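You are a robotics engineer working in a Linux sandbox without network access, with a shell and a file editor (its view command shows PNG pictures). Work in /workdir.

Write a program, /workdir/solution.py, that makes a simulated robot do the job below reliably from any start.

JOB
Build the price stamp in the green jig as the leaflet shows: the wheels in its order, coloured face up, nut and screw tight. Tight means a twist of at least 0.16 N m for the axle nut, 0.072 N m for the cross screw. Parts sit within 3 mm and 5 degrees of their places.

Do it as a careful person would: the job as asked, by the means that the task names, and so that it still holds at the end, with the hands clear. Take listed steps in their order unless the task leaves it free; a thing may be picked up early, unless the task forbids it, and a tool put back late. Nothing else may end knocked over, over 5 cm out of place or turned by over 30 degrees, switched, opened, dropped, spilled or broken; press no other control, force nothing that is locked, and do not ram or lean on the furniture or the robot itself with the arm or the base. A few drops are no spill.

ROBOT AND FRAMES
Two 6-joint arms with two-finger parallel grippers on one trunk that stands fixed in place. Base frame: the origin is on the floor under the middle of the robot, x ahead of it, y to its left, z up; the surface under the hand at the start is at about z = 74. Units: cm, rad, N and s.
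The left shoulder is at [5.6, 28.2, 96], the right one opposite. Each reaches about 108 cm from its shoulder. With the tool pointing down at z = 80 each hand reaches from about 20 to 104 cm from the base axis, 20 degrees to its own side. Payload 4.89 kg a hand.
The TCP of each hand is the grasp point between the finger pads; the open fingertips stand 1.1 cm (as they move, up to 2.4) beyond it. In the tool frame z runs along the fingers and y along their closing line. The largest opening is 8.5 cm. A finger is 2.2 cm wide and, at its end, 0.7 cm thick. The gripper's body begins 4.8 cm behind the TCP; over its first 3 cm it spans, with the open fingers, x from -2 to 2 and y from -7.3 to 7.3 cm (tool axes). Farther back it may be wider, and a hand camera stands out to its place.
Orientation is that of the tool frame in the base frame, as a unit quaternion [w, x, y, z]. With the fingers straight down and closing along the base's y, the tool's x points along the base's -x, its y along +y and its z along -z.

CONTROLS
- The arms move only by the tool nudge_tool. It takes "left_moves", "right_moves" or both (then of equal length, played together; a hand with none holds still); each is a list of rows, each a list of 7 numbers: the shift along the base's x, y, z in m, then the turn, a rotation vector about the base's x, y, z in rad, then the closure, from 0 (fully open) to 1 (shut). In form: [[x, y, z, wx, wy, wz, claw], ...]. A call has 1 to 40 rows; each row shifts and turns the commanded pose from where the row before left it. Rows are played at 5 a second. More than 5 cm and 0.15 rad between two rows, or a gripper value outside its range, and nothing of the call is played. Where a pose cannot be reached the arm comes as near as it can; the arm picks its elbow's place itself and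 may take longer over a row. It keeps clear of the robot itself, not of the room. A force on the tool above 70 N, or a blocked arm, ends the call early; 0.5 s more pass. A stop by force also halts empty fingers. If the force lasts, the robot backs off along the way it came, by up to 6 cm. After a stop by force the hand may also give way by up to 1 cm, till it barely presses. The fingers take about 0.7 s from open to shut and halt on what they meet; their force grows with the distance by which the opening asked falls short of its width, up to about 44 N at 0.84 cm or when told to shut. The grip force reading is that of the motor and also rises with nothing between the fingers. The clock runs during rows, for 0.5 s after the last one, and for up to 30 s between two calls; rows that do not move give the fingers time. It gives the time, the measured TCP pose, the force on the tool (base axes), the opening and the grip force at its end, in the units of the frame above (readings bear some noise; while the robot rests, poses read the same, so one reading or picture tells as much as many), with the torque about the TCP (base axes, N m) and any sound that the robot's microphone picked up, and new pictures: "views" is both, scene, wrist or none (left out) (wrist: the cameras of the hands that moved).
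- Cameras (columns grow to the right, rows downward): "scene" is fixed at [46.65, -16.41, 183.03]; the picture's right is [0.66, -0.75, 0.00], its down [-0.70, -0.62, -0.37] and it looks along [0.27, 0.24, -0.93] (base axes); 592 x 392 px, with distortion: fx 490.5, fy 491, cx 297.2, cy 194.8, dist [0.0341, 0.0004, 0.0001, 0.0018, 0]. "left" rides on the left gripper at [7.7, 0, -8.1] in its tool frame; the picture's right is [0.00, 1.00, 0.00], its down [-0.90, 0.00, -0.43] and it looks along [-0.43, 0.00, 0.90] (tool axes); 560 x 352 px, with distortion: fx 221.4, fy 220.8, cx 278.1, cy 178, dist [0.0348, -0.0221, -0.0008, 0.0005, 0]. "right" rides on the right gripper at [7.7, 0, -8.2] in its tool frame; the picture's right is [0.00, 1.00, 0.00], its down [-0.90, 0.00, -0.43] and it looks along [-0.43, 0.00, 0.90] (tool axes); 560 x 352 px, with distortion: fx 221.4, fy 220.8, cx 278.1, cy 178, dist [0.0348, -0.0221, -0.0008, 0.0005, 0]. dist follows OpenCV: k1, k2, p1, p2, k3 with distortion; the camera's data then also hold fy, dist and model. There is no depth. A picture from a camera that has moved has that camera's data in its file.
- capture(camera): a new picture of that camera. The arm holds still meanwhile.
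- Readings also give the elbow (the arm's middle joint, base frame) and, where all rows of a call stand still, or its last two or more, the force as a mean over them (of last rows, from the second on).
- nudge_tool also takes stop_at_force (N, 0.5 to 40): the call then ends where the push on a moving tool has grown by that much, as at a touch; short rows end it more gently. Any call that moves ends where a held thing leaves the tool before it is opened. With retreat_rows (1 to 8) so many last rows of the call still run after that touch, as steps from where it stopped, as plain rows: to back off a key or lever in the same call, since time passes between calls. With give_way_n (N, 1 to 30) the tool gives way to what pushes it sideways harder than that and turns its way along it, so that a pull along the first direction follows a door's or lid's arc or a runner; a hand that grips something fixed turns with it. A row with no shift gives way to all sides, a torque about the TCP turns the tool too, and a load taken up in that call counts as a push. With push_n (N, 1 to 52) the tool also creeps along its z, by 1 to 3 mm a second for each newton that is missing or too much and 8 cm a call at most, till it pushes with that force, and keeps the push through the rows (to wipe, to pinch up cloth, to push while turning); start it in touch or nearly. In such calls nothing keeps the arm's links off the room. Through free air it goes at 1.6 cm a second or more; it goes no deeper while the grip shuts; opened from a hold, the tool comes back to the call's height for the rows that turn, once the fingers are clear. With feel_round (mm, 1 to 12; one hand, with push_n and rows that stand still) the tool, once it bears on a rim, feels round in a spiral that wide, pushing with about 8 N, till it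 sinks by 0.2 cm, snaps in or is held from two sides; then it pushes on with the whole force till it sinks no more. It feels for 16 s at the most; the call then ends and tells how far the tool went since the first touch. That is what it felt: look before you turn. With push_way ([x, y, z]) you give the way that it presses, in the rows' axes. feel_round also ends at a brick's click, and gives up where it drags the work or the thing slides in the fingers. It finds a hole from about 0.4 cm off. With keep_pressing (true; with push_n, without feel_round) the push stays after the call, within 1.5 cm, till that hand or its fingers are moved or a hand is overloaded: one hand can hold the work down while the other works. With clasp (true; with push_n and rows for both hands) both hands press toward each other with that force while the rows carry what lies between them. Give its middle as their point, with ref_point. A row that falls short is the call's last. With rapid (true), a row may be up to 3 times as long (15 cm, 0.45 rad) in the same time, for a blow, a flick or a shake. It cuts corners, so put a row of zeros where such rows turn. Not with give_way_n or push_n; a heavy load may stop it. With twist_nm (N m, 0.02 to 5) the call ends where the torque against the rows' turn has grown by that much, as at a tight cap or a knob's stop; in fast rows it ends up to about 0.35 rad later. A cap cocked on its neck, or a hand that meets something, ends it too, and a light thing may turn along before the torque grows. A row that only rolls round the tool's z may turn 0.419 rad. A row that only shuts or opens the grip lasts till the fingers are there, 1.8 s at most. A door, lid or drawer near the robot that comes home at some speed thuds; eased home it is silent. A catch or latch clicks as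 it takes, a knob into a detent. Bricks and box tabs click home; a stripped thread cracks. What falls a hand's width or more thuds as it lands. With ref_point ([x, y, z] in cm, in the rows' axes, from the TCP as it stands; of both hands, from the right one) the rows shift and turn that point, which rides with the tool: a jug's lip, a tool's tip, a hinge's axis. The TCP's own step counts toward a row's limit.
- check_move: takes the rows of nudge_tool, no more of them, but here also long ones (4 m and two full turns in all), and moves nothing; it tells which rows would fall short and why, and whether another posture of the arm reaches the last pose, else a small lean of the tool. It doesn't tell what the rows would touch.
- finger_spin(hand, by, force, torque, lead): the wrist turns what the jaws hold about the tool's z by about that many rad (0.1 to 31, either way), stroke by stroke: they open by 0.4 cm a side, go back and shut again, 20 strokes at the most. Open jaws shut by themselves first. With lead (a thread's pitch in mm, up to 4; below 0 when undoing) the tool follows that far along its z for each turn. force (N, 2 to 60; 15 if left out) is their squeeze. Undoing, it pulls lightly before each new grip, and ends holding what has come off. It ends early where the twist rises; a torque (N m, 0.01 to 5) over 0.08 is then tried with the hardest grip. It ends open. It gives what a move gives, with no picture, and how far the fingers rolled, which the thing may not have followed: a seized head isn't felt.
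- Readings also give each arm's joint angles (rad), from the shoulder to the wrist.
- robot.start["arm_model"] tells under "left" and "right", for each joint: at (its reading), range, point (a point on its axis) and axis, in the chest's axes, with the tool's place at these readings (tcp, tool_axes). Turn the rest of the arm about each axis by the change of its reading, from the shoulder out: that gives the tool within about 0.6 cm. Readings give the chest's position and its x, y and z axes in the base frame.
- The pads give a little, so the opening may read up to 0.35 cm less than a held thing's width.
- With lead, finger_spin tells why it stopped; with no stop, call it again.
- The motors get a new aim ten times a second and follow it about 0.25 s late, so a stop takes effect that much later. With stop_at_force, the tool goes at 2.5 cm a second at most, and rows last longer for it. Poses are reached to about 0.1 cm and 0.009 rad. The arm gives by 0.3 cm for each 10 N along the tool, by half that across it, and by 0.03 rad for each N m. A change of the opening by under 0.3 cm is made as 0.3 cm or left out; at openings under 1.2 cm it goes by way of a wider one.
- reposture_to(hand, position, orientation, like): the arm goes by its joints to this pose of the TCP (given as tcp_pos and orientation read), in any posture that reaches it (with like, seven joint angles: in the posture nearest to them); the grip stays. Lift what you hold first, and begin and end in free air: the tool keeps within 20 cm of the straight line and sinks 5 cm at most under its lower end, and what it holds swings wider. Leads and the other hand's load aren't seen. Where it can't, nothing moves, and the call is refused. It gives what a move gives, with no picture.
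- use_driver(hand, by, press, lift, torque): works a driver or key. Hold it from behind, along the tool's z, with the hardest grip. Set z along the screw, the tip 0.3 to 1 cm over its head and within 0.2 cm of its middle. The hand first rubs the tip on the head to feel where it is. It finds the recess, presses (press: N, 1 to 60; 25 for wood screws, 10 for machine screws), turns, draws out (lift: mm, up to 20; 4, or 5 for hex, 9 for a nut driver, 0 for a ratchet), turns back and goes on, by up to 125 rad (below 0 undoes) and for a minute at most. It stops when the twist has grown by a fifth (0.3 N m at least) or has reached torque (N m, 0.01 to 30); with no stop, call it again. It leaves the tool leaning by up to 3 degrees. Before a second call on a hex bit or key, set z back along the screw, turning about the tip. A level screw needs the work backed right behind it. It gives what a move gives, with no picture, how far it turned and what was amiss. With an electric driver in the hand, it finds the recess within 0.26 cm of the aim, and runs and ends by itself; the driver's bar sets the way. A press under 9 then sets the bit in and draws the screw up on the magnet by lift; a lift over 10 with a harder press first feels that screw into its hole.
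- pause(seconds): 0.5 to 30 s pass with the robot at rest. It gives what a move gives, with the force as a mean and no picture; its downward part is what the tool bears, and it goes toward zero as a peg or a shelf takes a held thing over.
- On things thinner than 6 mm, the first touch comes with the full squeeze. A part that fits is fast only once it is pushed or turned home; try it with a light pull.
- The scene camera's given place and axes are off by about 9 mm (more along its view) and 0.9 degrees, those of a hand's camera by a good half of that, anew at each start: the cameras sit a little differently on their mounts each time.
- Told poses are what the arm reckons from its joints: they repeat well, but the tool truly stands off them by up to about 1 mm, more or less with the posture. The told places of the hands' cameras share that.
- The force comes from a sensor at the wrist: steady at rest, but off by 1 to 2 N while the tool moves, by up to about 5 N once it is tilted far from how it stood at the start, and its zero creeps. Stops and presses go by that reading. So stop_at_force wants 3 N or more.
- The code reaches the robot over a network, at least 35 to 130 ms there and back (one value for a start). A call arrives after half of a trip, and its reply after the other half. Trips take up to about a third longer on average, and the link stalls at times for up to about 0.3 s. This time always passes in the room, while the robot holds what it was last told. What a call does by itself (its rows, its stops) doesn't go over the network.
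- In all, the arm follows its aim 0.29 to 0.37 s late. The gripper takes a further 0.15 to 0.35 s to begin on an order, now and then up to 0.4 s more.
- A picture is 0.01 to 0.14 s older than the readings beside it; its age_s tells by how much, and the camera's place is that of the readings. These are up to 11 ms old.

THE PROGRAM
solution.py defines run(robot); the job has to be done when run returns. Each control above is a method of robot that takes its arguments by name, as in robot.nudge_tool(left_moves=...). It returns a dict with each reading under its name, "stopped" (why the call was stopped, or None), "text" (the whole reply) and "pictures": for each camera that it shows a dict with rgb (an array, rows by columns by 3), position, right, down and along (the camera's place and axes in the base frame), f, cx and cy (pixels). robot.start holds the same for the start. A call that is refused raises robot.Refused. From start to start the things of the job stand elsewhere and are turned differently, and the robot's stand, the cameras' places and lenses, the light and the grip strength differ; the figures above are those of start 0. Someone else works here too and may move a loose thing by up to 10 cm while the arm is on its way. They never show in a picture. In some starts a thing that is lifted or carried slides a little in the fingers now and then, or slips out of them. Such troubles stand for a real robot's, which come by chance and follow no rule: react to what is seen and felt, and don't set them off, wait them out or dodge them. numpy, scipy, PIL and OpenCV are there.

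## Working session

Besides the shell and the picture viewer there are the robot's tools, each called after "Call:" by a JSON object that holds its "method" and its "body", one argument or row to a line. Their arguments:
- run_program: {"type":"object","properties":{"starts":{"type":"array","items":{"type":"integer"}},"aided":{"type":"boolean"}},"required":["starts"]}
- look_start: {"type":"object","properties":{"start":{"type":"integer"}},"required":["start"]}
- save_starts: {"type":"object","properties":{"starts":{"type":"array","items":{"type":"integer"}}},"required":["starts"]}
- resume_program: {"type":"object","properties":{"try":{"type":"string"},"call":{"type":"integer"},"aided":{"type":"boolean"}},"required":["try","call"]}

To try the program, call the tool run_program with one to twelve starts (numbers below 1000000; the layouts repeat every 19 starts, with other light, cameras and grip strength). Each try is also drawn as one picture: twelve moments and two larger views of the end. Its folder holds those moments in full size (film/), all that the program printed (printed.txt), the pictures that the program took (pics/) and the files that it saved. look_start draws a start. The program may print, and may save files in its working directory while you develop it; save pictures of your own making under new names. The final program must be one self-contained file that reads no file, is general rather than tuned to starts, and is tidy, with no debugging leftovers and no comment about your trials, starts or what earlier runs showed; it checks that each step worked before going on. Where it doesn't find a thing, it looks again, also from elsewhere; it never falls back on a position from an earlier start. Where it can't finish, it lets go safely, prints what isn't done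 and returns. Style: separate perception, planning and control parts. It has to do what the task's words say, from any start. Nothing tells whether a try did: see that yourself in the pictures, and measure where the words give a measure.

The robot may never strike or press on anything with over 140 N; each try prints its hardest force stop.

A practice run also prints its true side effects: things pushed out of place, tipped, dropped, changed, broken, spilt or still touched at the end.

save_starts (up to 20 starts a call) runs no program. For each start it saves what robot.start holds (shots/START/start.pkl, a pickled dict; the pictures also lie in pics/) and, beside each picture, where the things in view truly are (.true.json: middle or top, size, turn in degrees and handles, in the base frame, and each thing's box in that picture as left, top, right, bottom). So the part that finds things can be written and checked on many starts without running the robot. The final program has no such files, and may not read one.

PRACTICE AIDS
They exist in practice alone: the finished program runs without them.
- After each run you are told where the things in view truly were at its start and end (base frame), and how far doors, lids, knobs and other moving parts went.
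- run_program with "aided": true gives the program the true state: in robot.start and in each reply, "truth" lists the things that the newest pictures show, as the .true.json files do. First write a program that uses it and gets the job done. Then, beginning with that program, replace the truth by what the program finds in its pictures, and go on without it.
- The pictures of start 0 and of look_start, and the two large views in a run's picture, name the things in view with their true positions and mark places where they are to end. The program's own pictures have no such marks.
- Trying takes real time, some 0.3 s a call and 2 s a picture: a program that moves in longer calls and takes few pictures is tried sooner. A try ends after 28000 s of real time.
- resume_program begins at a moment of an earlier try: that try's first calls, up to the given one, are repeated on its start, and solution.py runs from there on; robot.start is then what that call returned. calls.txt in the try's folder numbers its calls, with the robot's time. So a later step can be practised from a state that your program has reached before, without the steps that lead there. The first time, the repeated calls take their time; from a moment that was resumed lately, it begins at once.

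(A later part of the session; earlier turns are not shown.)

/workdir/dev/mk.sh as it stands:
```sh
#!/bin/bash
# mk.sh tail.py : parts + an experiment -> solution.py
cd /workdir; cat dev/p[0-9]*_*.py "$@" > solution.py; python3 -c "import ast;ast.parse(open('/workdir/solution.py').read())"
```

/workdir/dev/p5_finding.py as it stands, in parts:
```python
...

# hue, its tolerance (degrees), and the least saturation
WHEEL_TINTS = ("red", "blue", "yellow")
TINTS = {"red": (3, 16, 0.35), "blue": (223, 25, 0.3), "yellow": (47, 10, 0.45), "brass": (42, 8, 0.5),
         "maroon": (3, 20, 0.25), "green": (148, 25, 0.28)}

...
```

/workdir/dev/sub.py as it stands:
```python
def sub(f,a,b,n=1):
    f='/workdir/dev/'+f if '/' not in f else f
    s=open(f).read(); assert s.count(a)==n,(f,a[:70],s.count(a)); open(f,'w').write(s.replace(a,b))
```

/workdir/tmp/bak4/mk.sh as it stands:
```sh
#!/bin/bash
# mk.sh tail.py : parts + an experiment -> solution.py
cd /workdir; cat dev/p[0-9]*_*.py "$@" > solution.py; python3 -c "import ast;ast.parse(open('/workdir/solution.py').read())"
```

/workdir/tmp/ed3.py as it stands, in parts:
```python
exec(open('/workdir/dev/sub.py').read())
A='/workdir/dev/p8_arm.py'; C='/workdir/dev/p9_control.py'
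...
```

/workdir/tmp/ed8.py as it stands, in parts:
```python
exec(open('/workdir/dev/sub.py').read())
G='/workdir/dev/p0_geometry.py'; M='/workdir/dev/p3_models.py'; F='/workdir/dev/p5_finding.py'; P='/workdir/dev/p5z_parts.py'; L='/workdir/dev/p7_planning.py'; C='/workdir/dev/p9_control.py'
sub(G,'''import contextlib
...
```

```bash
cd /workdir; cat dev/p5z_parts.py dev/p6_kinematics.py
```

```text
# ======================================================================================
# Perception: the loose parts
# ======================================================================================

class Kind:
    """A kind of part: its model, how it may lie, and how it shows in pictures."""
    floors = (0.0, TRAY_FLOOR)
    at_rest, anchor = np.eye(4), np.zeros(3)
    spread = (0.5, 0.5, 0.5, 0, 0, 0.2)
    reach, distance, least_support = 0.8, 22.0, 0.55
    measures = (shift_scores,)
    upright = None  # for a thing that lies but is used standing: its standing model, in its lying frame

    def __init__(self, name, shape, upsets=()):
        self.name, self.shape = name, shape
        self.upset = Upset(self, upsets) if upsets else None

    def sightings(self, view, blockers):
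        """Scored rough poses of the anchor of what might be such a part."""
        raise NotImplementedError

    def seed(self, frame):
        return level_pose((*apply(frame, self.anchor)[:2], TABLE + self.floors[0]), yaw_of(frame))

    def rests(self, seed):
        """The poses worth trying for a rough one."""
        return [stepped(seed, [0, 0, 0, 0, 0, turn]) for turn in (-0.1, 0, 0.1)]

    def floors_at(self, views, seed, blockers):
        """The heights over the table on which the part may rest there."""
        return self.floors

    def likeness(self, views, frame, blockers):
        """How well the colours suit the part, from 0 to 1."""
        return 1.0

    def upset_likeness(self, views, frame, blockers):
        """The same for any attitude."""
        return self.likeness(views, frame, blockers)

    def refit(self, views, frame, blockers, spread=None):
        body = fit(views, self.shape, frame, spread or self.spread, blockers=blockers)
        body.support *= self.likeness(views, body.frame, blockers) * (body.points[:, 2].min() > TABLE - 0.8)
        return body

    def examine(self, views, seed, blockers):
        """The part's best fit near a rough pose; its support tells whether it is there."""
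        heights = np.array(self.floors_at(views, seed, blockers)) - self.floors[0]
        shifts = shift_grid(self.reach, self.reach / 4, heights)
        guesses = best_guesses(views, self.shape, self.rests(seed), shifts, 2, blockers, measures=self.measures)
        return max((self.refit(views, guess, blockers) for guess in guesses), key=lambda body: body.support)

    def grounded(self, views, frame, blockers):
        """The fit with the part on the nearest of its floors, unless it clearly lies on something else."""
        gap = min((TABLE + floor - frame[2, 3] for floor in self.floors), key=abs)
        if abs(gap) > 0.3:
            return self.refit(views, frame, blockers)
        return self.refit(views, shifted(frame, EZ * gap), blockers, (0.5, 0.5, 0, 0, 0, 0.2))

    def still_at(self, view, part, blockers):
        """Whether a later view shows the part where it was found."""
        again = fit([view], part.shape, part.frame, (0.1, 0.1, 0.02, 0, 0, 0.02), blockers=blockers)
        return again.support > 0.35 and norm(again.middle - part.middle) < 0.35


class Upset(Kind):
    """A kind of part as it lies when a fall has left it in a wrong attitude."""
    spread = (0.5, 0.5, 0.5, 0.15, 0.15, 0.15)

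    def __init__(self, kind, attitudes):
        super().__init__(kind.name, kind.shape)
        self.likeness, self.reach, self.measures = kind.upset_likeness, kind.reach, kind.measures
        self.anchor = kind.anchor if kind.anchor.any() else Body(kind.shape, np.eye(4)).middle
        self.lies = [shifted(lie, apply(lie, self.anchor) * (-1, -1, 0)) for lie in map(kind.shape.on_floor, attitudes)]

    @staticmethod
    def turned_round(lie, place):
        return [level_pose((*place[:2], TABLE), turn) @ lie for turn in np.radians(np.arange(0, 360, 10))]

    def sightings(self, view, blockers):
        """Its outline is tried in every pose all over the middle of the picture."""
        seen, shifts = [], shift_grid(4.8, 0.4)
        for tile in shift_grid(9.6, 9.6) + view.on_plane(view.centre, TABLE):
            scores = np.max([shift_scores(view, self.shape, frame, shifts, all_but_jig(blockers), 1.6)
                             for lie in self.lies for frame in self.turned_round(lie, tile)], 0)
            peaks = (scores >= ndimage.maximum_filter(scores.reshape(25, 25), 7).ravel()) & (scores > 0.2)
            seen += [(score, pose(tile + shift)) for score, shift in zip(scores[peaks], shifts[peaks])]
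        return seen

    def examine(self, views, seed, blockers):
        shifts, guesses = shift_grid(self.reach, self.reach / 4, self.floors), []
        for lie in self.lies:
            frames = self.turned_round(lie, seed[:3, 3])
            guesses += best_guesses(views, self.shape, frames, shifts, 3, blockers, measures=self.measures)
        return max((self.refit(views, guess, blockers) for guess in guesses), key=lambda body: body.support)

    def grounded(self, views, frame, blockers):
        return self.refit(views, frame, blockers)


def colours_at(views, points, blockers):
    """The colours that the views show at the points, and how bright these are for their pictures."""
    found = [sample(view.rgb, view.project(points))[in_sight(view, points, blockers)] for view in views]
    return np.vstack(found), np.concatenate([rgb.max(1) / view.brightness for rgb, view in zip(found, views)])


def all_but_jig(blockers):
    """Coloured parts can be made out even where they lie on the jig."""
    return [body for body in blockers if body.shape is not JIG_SHAPE]


def mean_or_zero(values):
    return float(np.mean(values)) if len(values) else 0.0


class Plate(Kind):
    """A bare metal part, known by its outline alone."""
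    least_support = 0.68

    def __init__(self, name, shape, floors, upsets=()):
        super().__init__(name, shape, upsets)
        self.floors = floors

    def sightings(self, view, blockers):
        plan = Plan(view, TABLE + self.floors[0] + PLATE, 0.28, blockers)
        return [(score, shifted(frame, -EZ * PLATE))
                for score, frame in plan.outlines(self.shape, PLATE, 0.2, np.radians(np.arange(0, 360, 7.5)))]

    def upset_likeness(self, views, frame, blockers):
        rgb, _ = colours_at(views, apply(frame, np.linspace(0, AXLE, 18)[:, None] * EZ), blockers)
        return mean_or_zero(to_hsv(rgb)[1] < 0.22)


class Disc(Kind):
    """A round part with a face of one colour."""

    def __init__(self, name, shape, tint, radius, upsets=()):
        super().__init__(name, shape, upsets)
        self.tint, self.radius, self.height = tint, radius, shape.corners[:, 2].max()

    def match(self, rgb, brightness):
        return tinted(rgb, self.tint) * (np.clip(5 * (brightness - 0.7), 0, 1) if self.tint == "red" else 1)

    def sightings(self, view, blockers):
        plan = Plan(view, TABLE + self.floors[0] + self.height, 0.2, all_but_jig(blockers))
        match = self.match(plan.rgb, plan.rgb.max(2) / view.brightness)
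        seen = plan.patches(match, lambda x, y: np.hypot(x, y) - self.radius, self.radius, 0.3)
        return [(score, shifted(frame, -EZ * self.height)) for score, frame in seen]

    def rests(self, seed):
        return [stepped(seed, [0, 0, 0, 0, 0, turn]) for turn in (0, 0.2, 0.4)]

    def face_and_ground(self, views, frame, blockers):
        """The colours on a ring on the face, and on one round the part."""
        return [colours_at(views, apply(frame, at_height(circle(radius), z)), blockers)
                for radius, z in ((self.radius / 2 + 0.25, self.height), (self.radius + 0.8, self.height / 2))]

    def likeness(self, views, frame, blockers):
        face, ground = (mean_or_zero(self.match(*colours)) for colours in self.face_and_ground(views, frame, blockers))
        return float(np.clip(1.4 * (face - ground), 0, 1))

    def match_side(self, rgb, is_face):
        return tinted(rgb, self.tint)

    def upset_likeness(self, views, frame, blockers):
        shares, weights = [0.0], [1e-6]
        for view in views:
            facing = unit(apply(inverse(frame), view.eye))[2]
            ring = at_height(circle(self.radius / 2 + 0.25), self.height * (facing > 0))
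            rgb, _ = colours_at([view], apply(frame, ring), blockers)
            if len(rgb):
                shares.append(np.mean(self.match_side(rgb, facing > 0)))
                weights.append(facing ** 2)
        return min(1.0, 1.4 * np.average(shares, weights=weights))


class Wheel(Disc):
    """Only its face is coloured; its back is grey."""

    def match_side(self, rgb, is_face):
        return tinted(rgb, self.tint) if is_face else to_hsv(rgb)[1] < 0.22


class Spacer(Disc):
    """A white ring, brighter than all round it."""
    floors = (PEG_TOP, TRAY_FLOOR, 0.0)

    def match(self, rgb, brightness):
        return np.clip(4 * (brightness - 1.05), 0, 1) * (to_hsv(rgb)[1] < 0.2)

    def likeness(self, views, frame, blockers):
        shares = []
        for view in views:
            face, ground = self.face_and_ground([view], frame, blockers)
            if len(face[1]) and len(ground[1]):
                darker = np.mean(ground[1] < 0.92 * np.median(face[1]))
                shares.append(min(1.0, 1.3 * np.mean(self.match(*face))) * min(1.0, 1.1 * darker) ** 2)
        return mean_or_zero(shares)


class HandleBlock(Kind):
    """The block rests on its edge and its knob, or flat where something props the knob."""
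    at_rest = pose((0, 0, 0.49), ON_KNOB)
    spread = (0.5, 0.5, 0.5, 0.05, 0.15, 0.15)
    floors = (0.0,)
    reach, anchor = 1.2, np.array([5.6, 0, 3.08])

    @staticmethod
    def match(rgb, brightness):
        return tinted(rgb, "maroon") * np.clip(5 * (1.25 - brightness), 0, 1)

    def sightings(self, view, blockers):
        plan = Plan(view, TABLE + 2.0, 0.3, all_but_jig(blockers))
        match = self.match(plan.rgb, plan.rgb.max(2) / view.brightness)
        return plan.patches(match, lambda x, y: 1.3 * (np.hypot(x / 2.2, y / 1.3) - 1), 3.0, 0.35,
                            np.radians(np.arange(0, 180, 15)))

    def rests(self, seed):
        frames = []
        for turn, lean in itertools.product(range(0, 360, 12), (6, 17)):
            axes = seed[:3, :3] @ rot(EZ * rad(turn)) @ rot(EY * rad(lean))
            frames.append(pose((*(seed[:3, 3] - axes @ self.anchor)[:2], TABLE + 1.6 * math.sin(rad(lean))), axes))
        return frames

    def likeness(self, views, frame, blockers):
        knob = apply(frame, shift_grid(0.6, 0.3) + self.anchor + (0.6, 0, 0))
        maroon = min(1.0, 1.5 * mean_or_zero(self.match(*colours_at(views, knob, blockers))))
        return maroon * (1 - 0.25 * self.reversal(views, frame, blockers))

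    @staticmethod
    def reversal(views, frame, blockers):
        """How clearly the ends are swapped, from 0 to 1: the top has one hole, and the bottom has two."""
        signs = []
        for view, (z, outward) in itertools.product(views, ((BLOCK, 1), (0.0, -1))):
            spots = apply(frame, shift_grid(0.2, 0.1) + np.array([(x, 0, z) for x in (0, -0.8, 0.8)])[:, None])
            facing = outward * unit(view.eye - spots[0, 0]) @ frame[:3, 2]
            if facing > 0.3 and in_sight(view, spots[:, 0], blockers).all():
                middle, *sides = np.log(sample(view.rgb, view.project(spots)).mean(2).min(1) + 10)
                signs.append(outward * (middle - max(sides)))
        return float(np.clip(5 * mean_or_zero(signs), 0, 1))

    def grounded(self, views, frame, blockers):
        return self.refit(views, frame, blockers)


class Screw(Kind):
    """The screw lies on its head's rim and its tip, a small grey speck on a plain ground."""
    reach, distance, least_support = 0.6, 17.5, 0.45
    measures = (shift_scores, detail_scores)
    upright = Body(SCREW_SHAPE, SCREW_AT_REST)

    def sightings(self, view, blockers):
        plan = Plan(view, TABLE + 0.55, 0.12, blockers)
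        smooth = cv2.GaussianBlur(plan.rgb, (0, 0), 1.0)
        shade = np.log(smooth.mean(2) + 10)
        rods = [np.uint8((abs(y) < 0.07) & (abs(x) < 1.6))
                for x, y in (plan.cells(1.6, yaw) for yaw in np.radians(np.arange(0, 180, 15)))]
        # Whatever a rod longer than the screw fits into is ground, rim or tool.
        floor = np.max([cv2.morphologyEx(shade, cv2.MORPH_OPEN, rod) for rod in rods], 0)
        ceiling = np.min([cv2.morphologyEx(shade, cv2.MORPH_CLOSE, rod) for rod in rods], 0)
        match = np.where(coloured(smooth, 2), 0, np.minimum(ceiling - floor, 0.3))
        near_colour = cv2.GaussianBlur(np.float32(coloured(smooth, 2)), (0, 0), 4)
        seen = plan.patches(match * (1 - near_colour) ** 4, lambda x, y: np.hypot(x, y) - 0.8, 0.8, 0.03)
        return [(score, shifted(frame, -EZ * 0.55)) for score, frame in seen]

    def rests(self, seed):
        return [level_pose((*seed[:2, 3], TABLE), turn) for turn in np.radians(np.arange(0, 360, 15))]

    def floors_at(self, views, seed, blockers):
        """It is too small to tell its height by, but a tray's floor is greener than the table."""
        rgb, _ = colours_at(views, apply(seed, at_height(circle(1.4), 0)), blockers)
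        pale = np.log(rgb[to_hsv(rgb)[1] < 0.25] + 5)
        if len(pale) < 8:
            return self.floors
        return (TRAY_FLOOR,) if np.median(pale @ (-0.5, 1, -0.5)) > 0.032 else (0.0,)

    @staticmethod
    def glint(view, frame):
        """How much the brightest speck on the head stands out."""
        rgb = sample(view.rgb, view.project(apply(frame, shift_grid(1.2, 0.06) + (0.65, 0, 0.6)))).reshape(41, 41, 3)
        fine, coarse = (cv2.GaussianBlur(np.log(rgb.mean(2) + 10), (0, 0), blur) for blur in (1.1, 3.7))
        return np.where(coloured(cv2.GaussianBlur(rgb, (0, 0), 1.3), 2), 0, fine - coarse)[14:27, 14:27].max()

    def likeness(self, views, frame, blockers):
        """Bare steel with a glint on its head, and nothing but evenly shaded ground or wood close round it."""
        oval = circle(1.0) * (1.45, 1.0)
        around = apply(frame, at_height(oval, 0.33))
        along = apply(frame @ SCREW_AT_REST, np.outer(np.linspace(0.2, SCREW - 0.1, 9), EZ))
        shares = []
        for view in views:
            rgb, (steel, body) = sample(view.rgb, view.project(around)), colours_at([view], along, blockers)
            ground = in_sight(view, around, blockers) & (to_hsv(rgb)[1] < 0.22)
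            if ground.sum() > 8 and len(body):
                shade, slope = np.log(rgb[ground].max(1) + 10), at_height(oval[ground], 1)
                plain = np.mean(abs(slope @ np.linalg.lstsq(slope, shade, rcond=None)[0] - shade) < 0.18)
                bare = np.mean((to_hsv(steel)[1] < 0.2) & (steel.max(1) > 0.3 * np.exp(np.median(shade))))
                shares.append(plain ** 3 * bare * min(1.0, self.glint(view, frame) / 0.25))
        return min(1.0, 1.15 * mean_or_zero(shares))

    def upset_likeness(self, views, frame, blockers):
        steel, _ = colours_at(views, Body(self.shape, frame).points[::4], blockers)
        covered = np.mean([detail_scores(view, self.shape, frame, np.zeros((1, 3)), blockers) for view in views])
        return mean_or_zero(to_hsv(steel)[1] < 0.2) * min(1.0, 1.3 * covered)

    def refit(self, views, frame, blockers, spread=None):
        """Its edges are too faint to pull on, so the best pose close by is searched for."""
        turns = [stepped(frame, [0, 0, 0, 0, 0, turn]) for turn in (-0.14, -0.07, 0, 0.07, 0.14)]
        frame = best_guesses(views, self.shape, turns, shift_grid(0.16, 0.04), 1, blockers, measures=self.measures)[0]
        body = fit(views, self.shape, frame, (0,) * 6, blockers=blockers, reaches=(1.5,))
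        covered = np.mean([detail_scores(view, self.shape, frame, np.zeros((1, 3)), blockers) for view in views])
        body.support = (body.support + covered) / 2 * self.likeness(views, frame, blockers)
        return body

    def still_at(self, view, part, blockers):
        return super().still_at(view, part, blockers) or self.refit([view], part.frame, blockers).support > 0.35


class Screwdriver(Kind):
    """A stubby driver whose black handle has a red neck and a red end."""
    spread = (0.5, 0.5, 0.3, 0, 0.03, 0.15)
    reach, distance, least_support = 1.2, 24.0, 0.5
    anchor = np.array([2.0, 0, 1.6])
    upright = Body(DRIVER_SHAPE, DRIVER_AT_REST)

    def sightings(self, view, blockers):
        plan = Plan(view, TABLE + 2.4, 0.3, all_but_jig(blockers))
        red, black = tinted(plan.rgb, "red"), np.clip(4 - 5 * plan.rgb.max(2) / view.brightness, 0, 1)
        both = np.minimum(*(cv2.blur(np.float32(match), (21, 21)) for match in (red, black * (1 - red)))) > 0.04
        return plan.patches(np.maximum(red, black) * both, lambda x, y: np.maximum(abs(x) - 2.4, abs(y) - 1.6),
                            3.0, 0.35, np.radians(np.arange(0, 180, 15)))

    def rests(self, seed):
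        return [level_pose((*seed[:2, 3], TABLE), yaw_of(seed) + turn) @ pose((-self.anchor[0], 0, 0))
                for turn in np.radians(np.arange(0, 360, 12))]

    def likeness(self, views, frame, blockers):
        (neck, _), (_, grip) = (colours_at(views, apply(frame, shift_grid(0.3, 0.15) + (x, 0, z)), blockers)
                                for x, z in ((0.0, 2.65), (2.2, 3.3)))
        return min(1.0, 1.5 * mean_or_zero(tinted(neck, "red")), 1.5 * mean_or_zero(grip < 0.8))


AXLE_PLATE = Plate("axle plate", AXLE_SHAPE, (0.0, TRAY_FLOOR), [*ON_EDGE_AND_AXLE.values()])
HANDLE_BLOCK = HandleBlock("handle block", BLOCK_SHAPE, [*ON_SIDE.values(), ON_KNOB @ UPSIDE_DOWN, ON_BACK])
WHEELS = {tint: Wheel(f"{tint} wheel", WHEEL_SHAPE, tint, 1.73, [UPSIDE_DOWN, ON_RIM]) for tint in WHEEL_TINTS}
SPACER_RING = Spacer("spacer", SPACER_SHAPE, None, 1.3)
COVER_PLATE = Plate("cover plate", COVER_SHAPE, (PEG_TOP, TRAY_FLOOR, 0.0))
AXLE_NUT = Disc("axle nut", NUT_SHAPE, "brass", 1.4, [UPSIDE_DOWN, ON_RIM])
CROSS_SCREW = Screw("cross screw", LYING_SCREW_SHAPE, [ON_HEAD])
SCREWDRIVER = Screwdriver("screwdriver", LYING_DRIVER_SHAPE)


def confirmed(sightings):
    """The sightings, each with the scores of the best others at its place added."""
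    scores = np.array([score for score, _ in sightings])
    places = np.array([frame[:2, 3] for _, frame in sightings])
    return [(score + np.sort(scores[np.linalg.norm(places - frame[:2, 3], axis=1) < 0.9])[-4:].sum(), frame)
            for score, frame in sightings]


def candidates(kind, views, blockers, within, count=12):
    """Fits at the places within the work area where the views suggest such a part, the likeliest first."""
    seen = [(score, frame) for view in views for score, frame in kind.sightings(view, blockers) if within(frame[:3, 3])]
    bodies = []
    for seed in strongest(confirmed(seen), count):
        showing = [view for view in views if in_sight(view, seed[None, :3, 3], blockers)[0]]
        nearest = sorted(showing, key=lambda view: norm(view.eye - seed[:3, 3]))[:3]
        if nearest:
            bodies.append(kind.examine(nearest, seed, blockers))
    return sorted(bodies, key=lambda body: -body.support)


def best_fit(kinds, views, frame, blockers):
    """The best fit near a pose, among the ways in which a part may lie."""
    fits = (kind.grounded(views, kind.examine(views, kind.seed(frame), blockers).frame, blockers) for kind in kinds)
    return max(fits, key=lambda body: body.support)


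def refit_held(view, load):
    """The held part's pose in the tool frame; it may have slid or swung between the pads."""
    if load.shape in (SCREW_SHAPE, LYING_SCREW_SHAPE):
        slides = np.array([(x, y, 0) for x in np.arange(-0.6, 0.62, 0.04) for y in np.arange(-0.12, 0.14, 0.04)])
        guess = best_guesses([view], load.shape, [view.tool @ load.frame], slides @ view.tool[:3, :3].T)[0]
        seen = fit([view], load.shape, inverse(view.tool) @ guess, (0.05, 0.05, 0, 0, 0, 0), held=True,
                   reaches=(1.5,) * 3)
        if load.shape is LYING_SCREW_SHAPE:
            # With its head toward the camera, this picture is no surer than those before the pick.
            seen.frame = (seen.frame + load.frame) / 2
        return seen
    steady = fit([view], load.shape, load.frame, (0.2, 0.2, 0.01, 0.01, 0.01, 0.03), held=True)
    if steady.support > 0.58:
        return steady
    pads = pose((0, 0, fingertip(view.opening) - 0.4))
    swung = [view.tool @ stepped(pads, [0, 0, 0, 0, angle, 0]) @ inverse(pads) @ load.frame
             for angle in np.radians(np.arange(-24, 25, 6))]
    slides = np.array([(x, 0, z) for x in np.arange(-0.9, 1, 0.15) for z in np.arange(-0.3, 1.3, 0.15)])
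    guesses = best_guesses([view], load.shape, swung, slides @ view.tool[:3, :3].T, 2)
    free = max((fit([view], load.shape, inverse(view.tool) @ guess, (0.2, 0.2, 0.2, 0.08, 0.08, 0.05), held=True)
                for guess in guesses), key=lambda body: body.support)
    between_pads = free.points[:, 2].min() < fingertip(view.opening) - 0.1
    return free if between_pads and free.support > steady.support + 0.1 else steady


def refit_placed(views, part, rise, blockers):
    """The pose of a part that was let go; it may have caught up to that far above its place, and lean."""
    spread = (0.2, 0.2, 0.2, 0.03, 0.03, 0.1)
    placed = fit(views, part.shape, part.frame, spread, blockers=blockers)
    if placed.support > 0.8:
        return placed
    frames = [stepped(part.frame, [0, 0, 0, x, y, 0]) for x in (-0.12, -0.06, 0, 0.06, 0.12) for y in (-0.06, 0, 0.06)]
    guesses = best_guesses(views, part.shape, frames, shift_grid(0.4, 0.2, np.arange(0, rise + 0.3, 0.2)), 3, blockers)
    caught = max((fit(views, part.shape, guess, spread, blockers=blockers) for guess in guesses),
                 key=lambda body: body.support)
    return caught if caught.support > placed.support + 0.05 else placed


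def felt_tray_under(part, touched):
    """Whether the fingertips have twice met a tray's floor beside a part that was thought to lie on the table."""
    felt = [tips[:, 2].min() - part.points[:, 2].min() for tips in touched[-2:]]
    return len(felt) == 2 and all(abs(height - TRAY_FLOOR) < 0.15 for height in felt)


def clutter_points(near_views, far_views, middle, blockers, reach=7.5, pitch=0.3):
    """Points over the table that look coloured or black in all near views and in most far ones."""
    points = shift_grid(reach, pitch, np.arange(0.6, 4.1, 1.3 * pitch)) + (*middle[:2], TABLE)
    hits, misses = np.zeros((2, len(points)))
    for view, weight in [*((view, 9) for view in near_views), *((view, 1) for view in far_views)]:
        if "solid" not in view.cache:
            _, saturation, value = to_hsv(cv2.GaussianBlur(view.rgb, (0, 0), 0.7))
            solid = (saturation * value / (value + 6) > 0.23) | (value < 0.33 * view.brightness)
            view.cache["solid"] = np.float32(solid)
        shown = in_sight(view, view.eye + 3 * (points - view.eye), blockers)
        solid = sample(view.cache["solid"], view.project(points)) > 0.3
        hits, misses = hits + (shown & solid), misses + weight * (shown & ~solid)
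        points, hits, misses = (values[misses < 3] for values in (points, hits, misses))
        if not len(points):
            break
    return points[(hits >= 2) & (hits > 3 * misses)]


# ======================================================================================
# Planning: kinematics
# ======================================================================================

ROLL_LIMIT = rad(170)


def split_axes(axes):
    """A tool's heading, and the rotation vector that then swings it away from straight down."""
    normal = np.cross(-EZ, axes[:, 2])
    swing = unit(normal) * math.atan2(norm(normal), -axes[2, 2])
    return yaw_of(rot(-swing) @ axes @ DOWN), swing


class Linkage:
    """An arm's lengths, taken from the robot's model, and its elbow-up inverse kinematics."""

    def __init__(self, model, chest):
        points = apply(chest, model["point"])
        axes = np.array(model["axis"]) @ chest[:3, :3].T
        across = axes[1]
        self.base = points[0]
        self.upper, self.fore = (norm(np.cross(points[b] - points[a], across)) for a, b in ((1, 3), (3, 4)))
        self.offset = (points[5] - self.base) @ across
        self.wrist = abs((points[6] - points[5]) @ axes[5])
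        self.hand = abs((apply(chest, model["tcp"]) - points[5]) @ axes[6])

    def bearing(self, tool):
        """The direction in which the arm points when the tool is there."""
        x, y, _ = tool[:3, 3] - self.hand * tool[:3, 2] - self.base
        return math.atan2(y, x) - math.asin(np.clip(self.offset / math.hypot(x, y), -1, 1))

    def roll(self, tool):
        return wrap(split_axes(tool[:3, :3])[0] - self.bearing(tool))

    def wrist_joints(self, tool):
        """The arm's plane, the wrist's centre and middle axis, and the knuckle at the forearm's end."""
        ahead, across = rot(EZ * self.bearing(tool))[:, :2].T
        centre = tool[:3, 3] - self.hand * tool[:3, 2]
        pivot = unit(np.cross(tool[:3, 2], across))
        return ahead, across, centre, pivot, centre - self.wrist * pivot - self.offset * across

    def spare(self, tool):
        """The reach that is left over; none where the wrist can't take the pose."""
        _, across, _, pivot, knuckle = self.wrist_joints(tool)
        span = norm(knuckle - self.base)
        if span < 18 or abs(tool[:3, 2] @ across) > 0.93 or -tool[:3, 0] @ pivot < math.cos(ROLL_LIMIT):
            return 0.0
        return self.upper + self.fore - span

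    def posture(self, tool):
        """The links as spheres (centres, radii); None out of reach."""
        if self.spare(tool) < 0.6:
            return None
        ahead, across, centre, pivot, knuckle = self.wrist_joints(tool)
        span = norm(knuckle - self.base)
        lift = math.atan2(knuckle[2] - self.base[2], (knuckle - self.base) @ ahead) + math.acos(
            (span ** 2 + self.upper ** 2 - self.fore ** 2) / (2 * span * self.upper))
        elbow = self.base + self.upper * (ahead * math.cos(lift) + EZ * math.sin(lift))
        side = unit(self.offset * across)
        links = [(elbow, elbow + 18 * side, 6.5), (elbow, knuckle, 5.0), (knuckle - 2 * side, knuckle + 13 * side, 4.5),
                 (centre - (self.wrist + 2) * pivot, centre, 4.5),
                 (centre - 2 * tool[:3, 2], tool[:3, 3] - 12 * tool[:3, 2], 4.5)]
        centres = np.vstack([np.linspace(start, end, 6) for start, end, _ in links])
        return centres, np.repeat([radius for _, _, radius in links], 6)

    def between(self, start, goal, stride=4.0, turn=0.12):
        """Poses on the straight way to the goal, with the wrist rolling within its range."""
        ends = [split_axes(frame[:3, :3]) for frame in (start, goal)]
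        first, last = (self.bearing(frame) + self.roll(frame) for frame in (start, goal))
        angle = abs(last - first) + norm(ends[1][1] - ends[0][1])
        count = max(1, math.ceil(norm(goal[:3, 3] - start[:3, 3]) / stride), math.ceil(angle / turn))
        return [pose(start[:3, 3] + share * (goal[:3, 3] - start[:3, 3]),
                     rot(ends[0][1] + share * (ends[1][1] - ends[0][1])) @ tool_axes(first + share * (last - first)))
                for share in np.arange(1, count + 1) / count]
```

```bash
cd /workdir; python3 - <<'E'
import glob
fs=sorted(glob.glob('dev/p[0-9]*_*.py'))
for f in fs:
    s=open(f).read().strip('\n')+'\n'+('\n\n' if f!=fs[-1] else '')
    open(f,'w').write(s)
E
python3 - <<'E'
exec(open('/workdir/dev/sub.py').read())
sub('p5_finding.py','''# hue, its tolerance (degrees), and the least saturation
WHEEL_TINTS = ("red", "blue", "yellow")
''','''WHEEL_TINTS = ("red", "blue", "yellow")
# hue, its tolerance (degrees), and the least saturation
''')
E
dev/mk.sh; awk 'length>120' solution.py; grep -n -B3 -A1 '^# =====' solution.py | head -60; tail -12 solution.py; python3 -m pyflakes solution.py 2>/dev/null; wc solution.py; md5sum solution.py
```

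```text
18-from scipy.spatial.distance import cdist
19-from scipy.spatial.transform import Rotation
20-
21:# ======================================================================================
22-# Geometry (cm, rad; poses are 4x4 matrices)
23:# ======================================================================================
24-
--
88-    return rot(EZ * heading) @ rot(EY * -tilt) @ DOWN
89-
90-
91:# ======================================================================================
92-# Perception: cameras
93:# ======================================================================================
94-
--
172-    return values.reshape(-1, *image.shape[2:])[:len(flat)].reshape(pixels.shape[:-1] + image.shape[2:])
173-
174-
175:# ======================================================================================
176-# Perception: solid models and their outlines
177:# ======================================================================================
178-
--
301-        return index[~self.hides(eye, self.points[index])]
302-
303-
304:# ======================================================================================
305-# Perception: the things' models. Origins lie at the bottom, on the axis of the axle where
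306-# a part has one, and x runs from the axle toward the handle.
307:# ======================================================================================
308-
--
386-    return Shape(solids)
387-
388-
389:# ======================================================================================
390-# Perception: fitting models to the edges in pictures
391:# ======================================================================================
392-
--
593-    return fit(views, JIG_SHAPE, frame, (0.1, 0.1, 0, 0, 0, 0.01), reaches=(1.5,))
594-
595-
596:# ======================================================================================
597-# Perception: finding things
598:# ======================================================================================
599-
--
765-    return (normal, jig[:3, 3] @ normal + distances[strength.argmax()]) if strength.max() > 0.03 else None
766-
767-
768:# ======================================================================================
769-# Perception: the loose parts
770:# ======================================================================================
771-
--
1204-    return points[(hits >= 2) & (hits > 3 * misses)]
1205-
1206-
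                self.pilot.park(arm)


def run(robot):
    builder = Builder(robot)
    try:
        builder.prepare()
        builder.assemble()
        print("The stamp is built.")
    except Exception as trouble:
        print(f"Stopped: {trouble}. Not done: {builder.left_to_do()}.")
    builder.stand_back()
  2353  13560 115979 solution.py
eae850eeb1bdf42ba0004259eec1c8b1  solution.py
```

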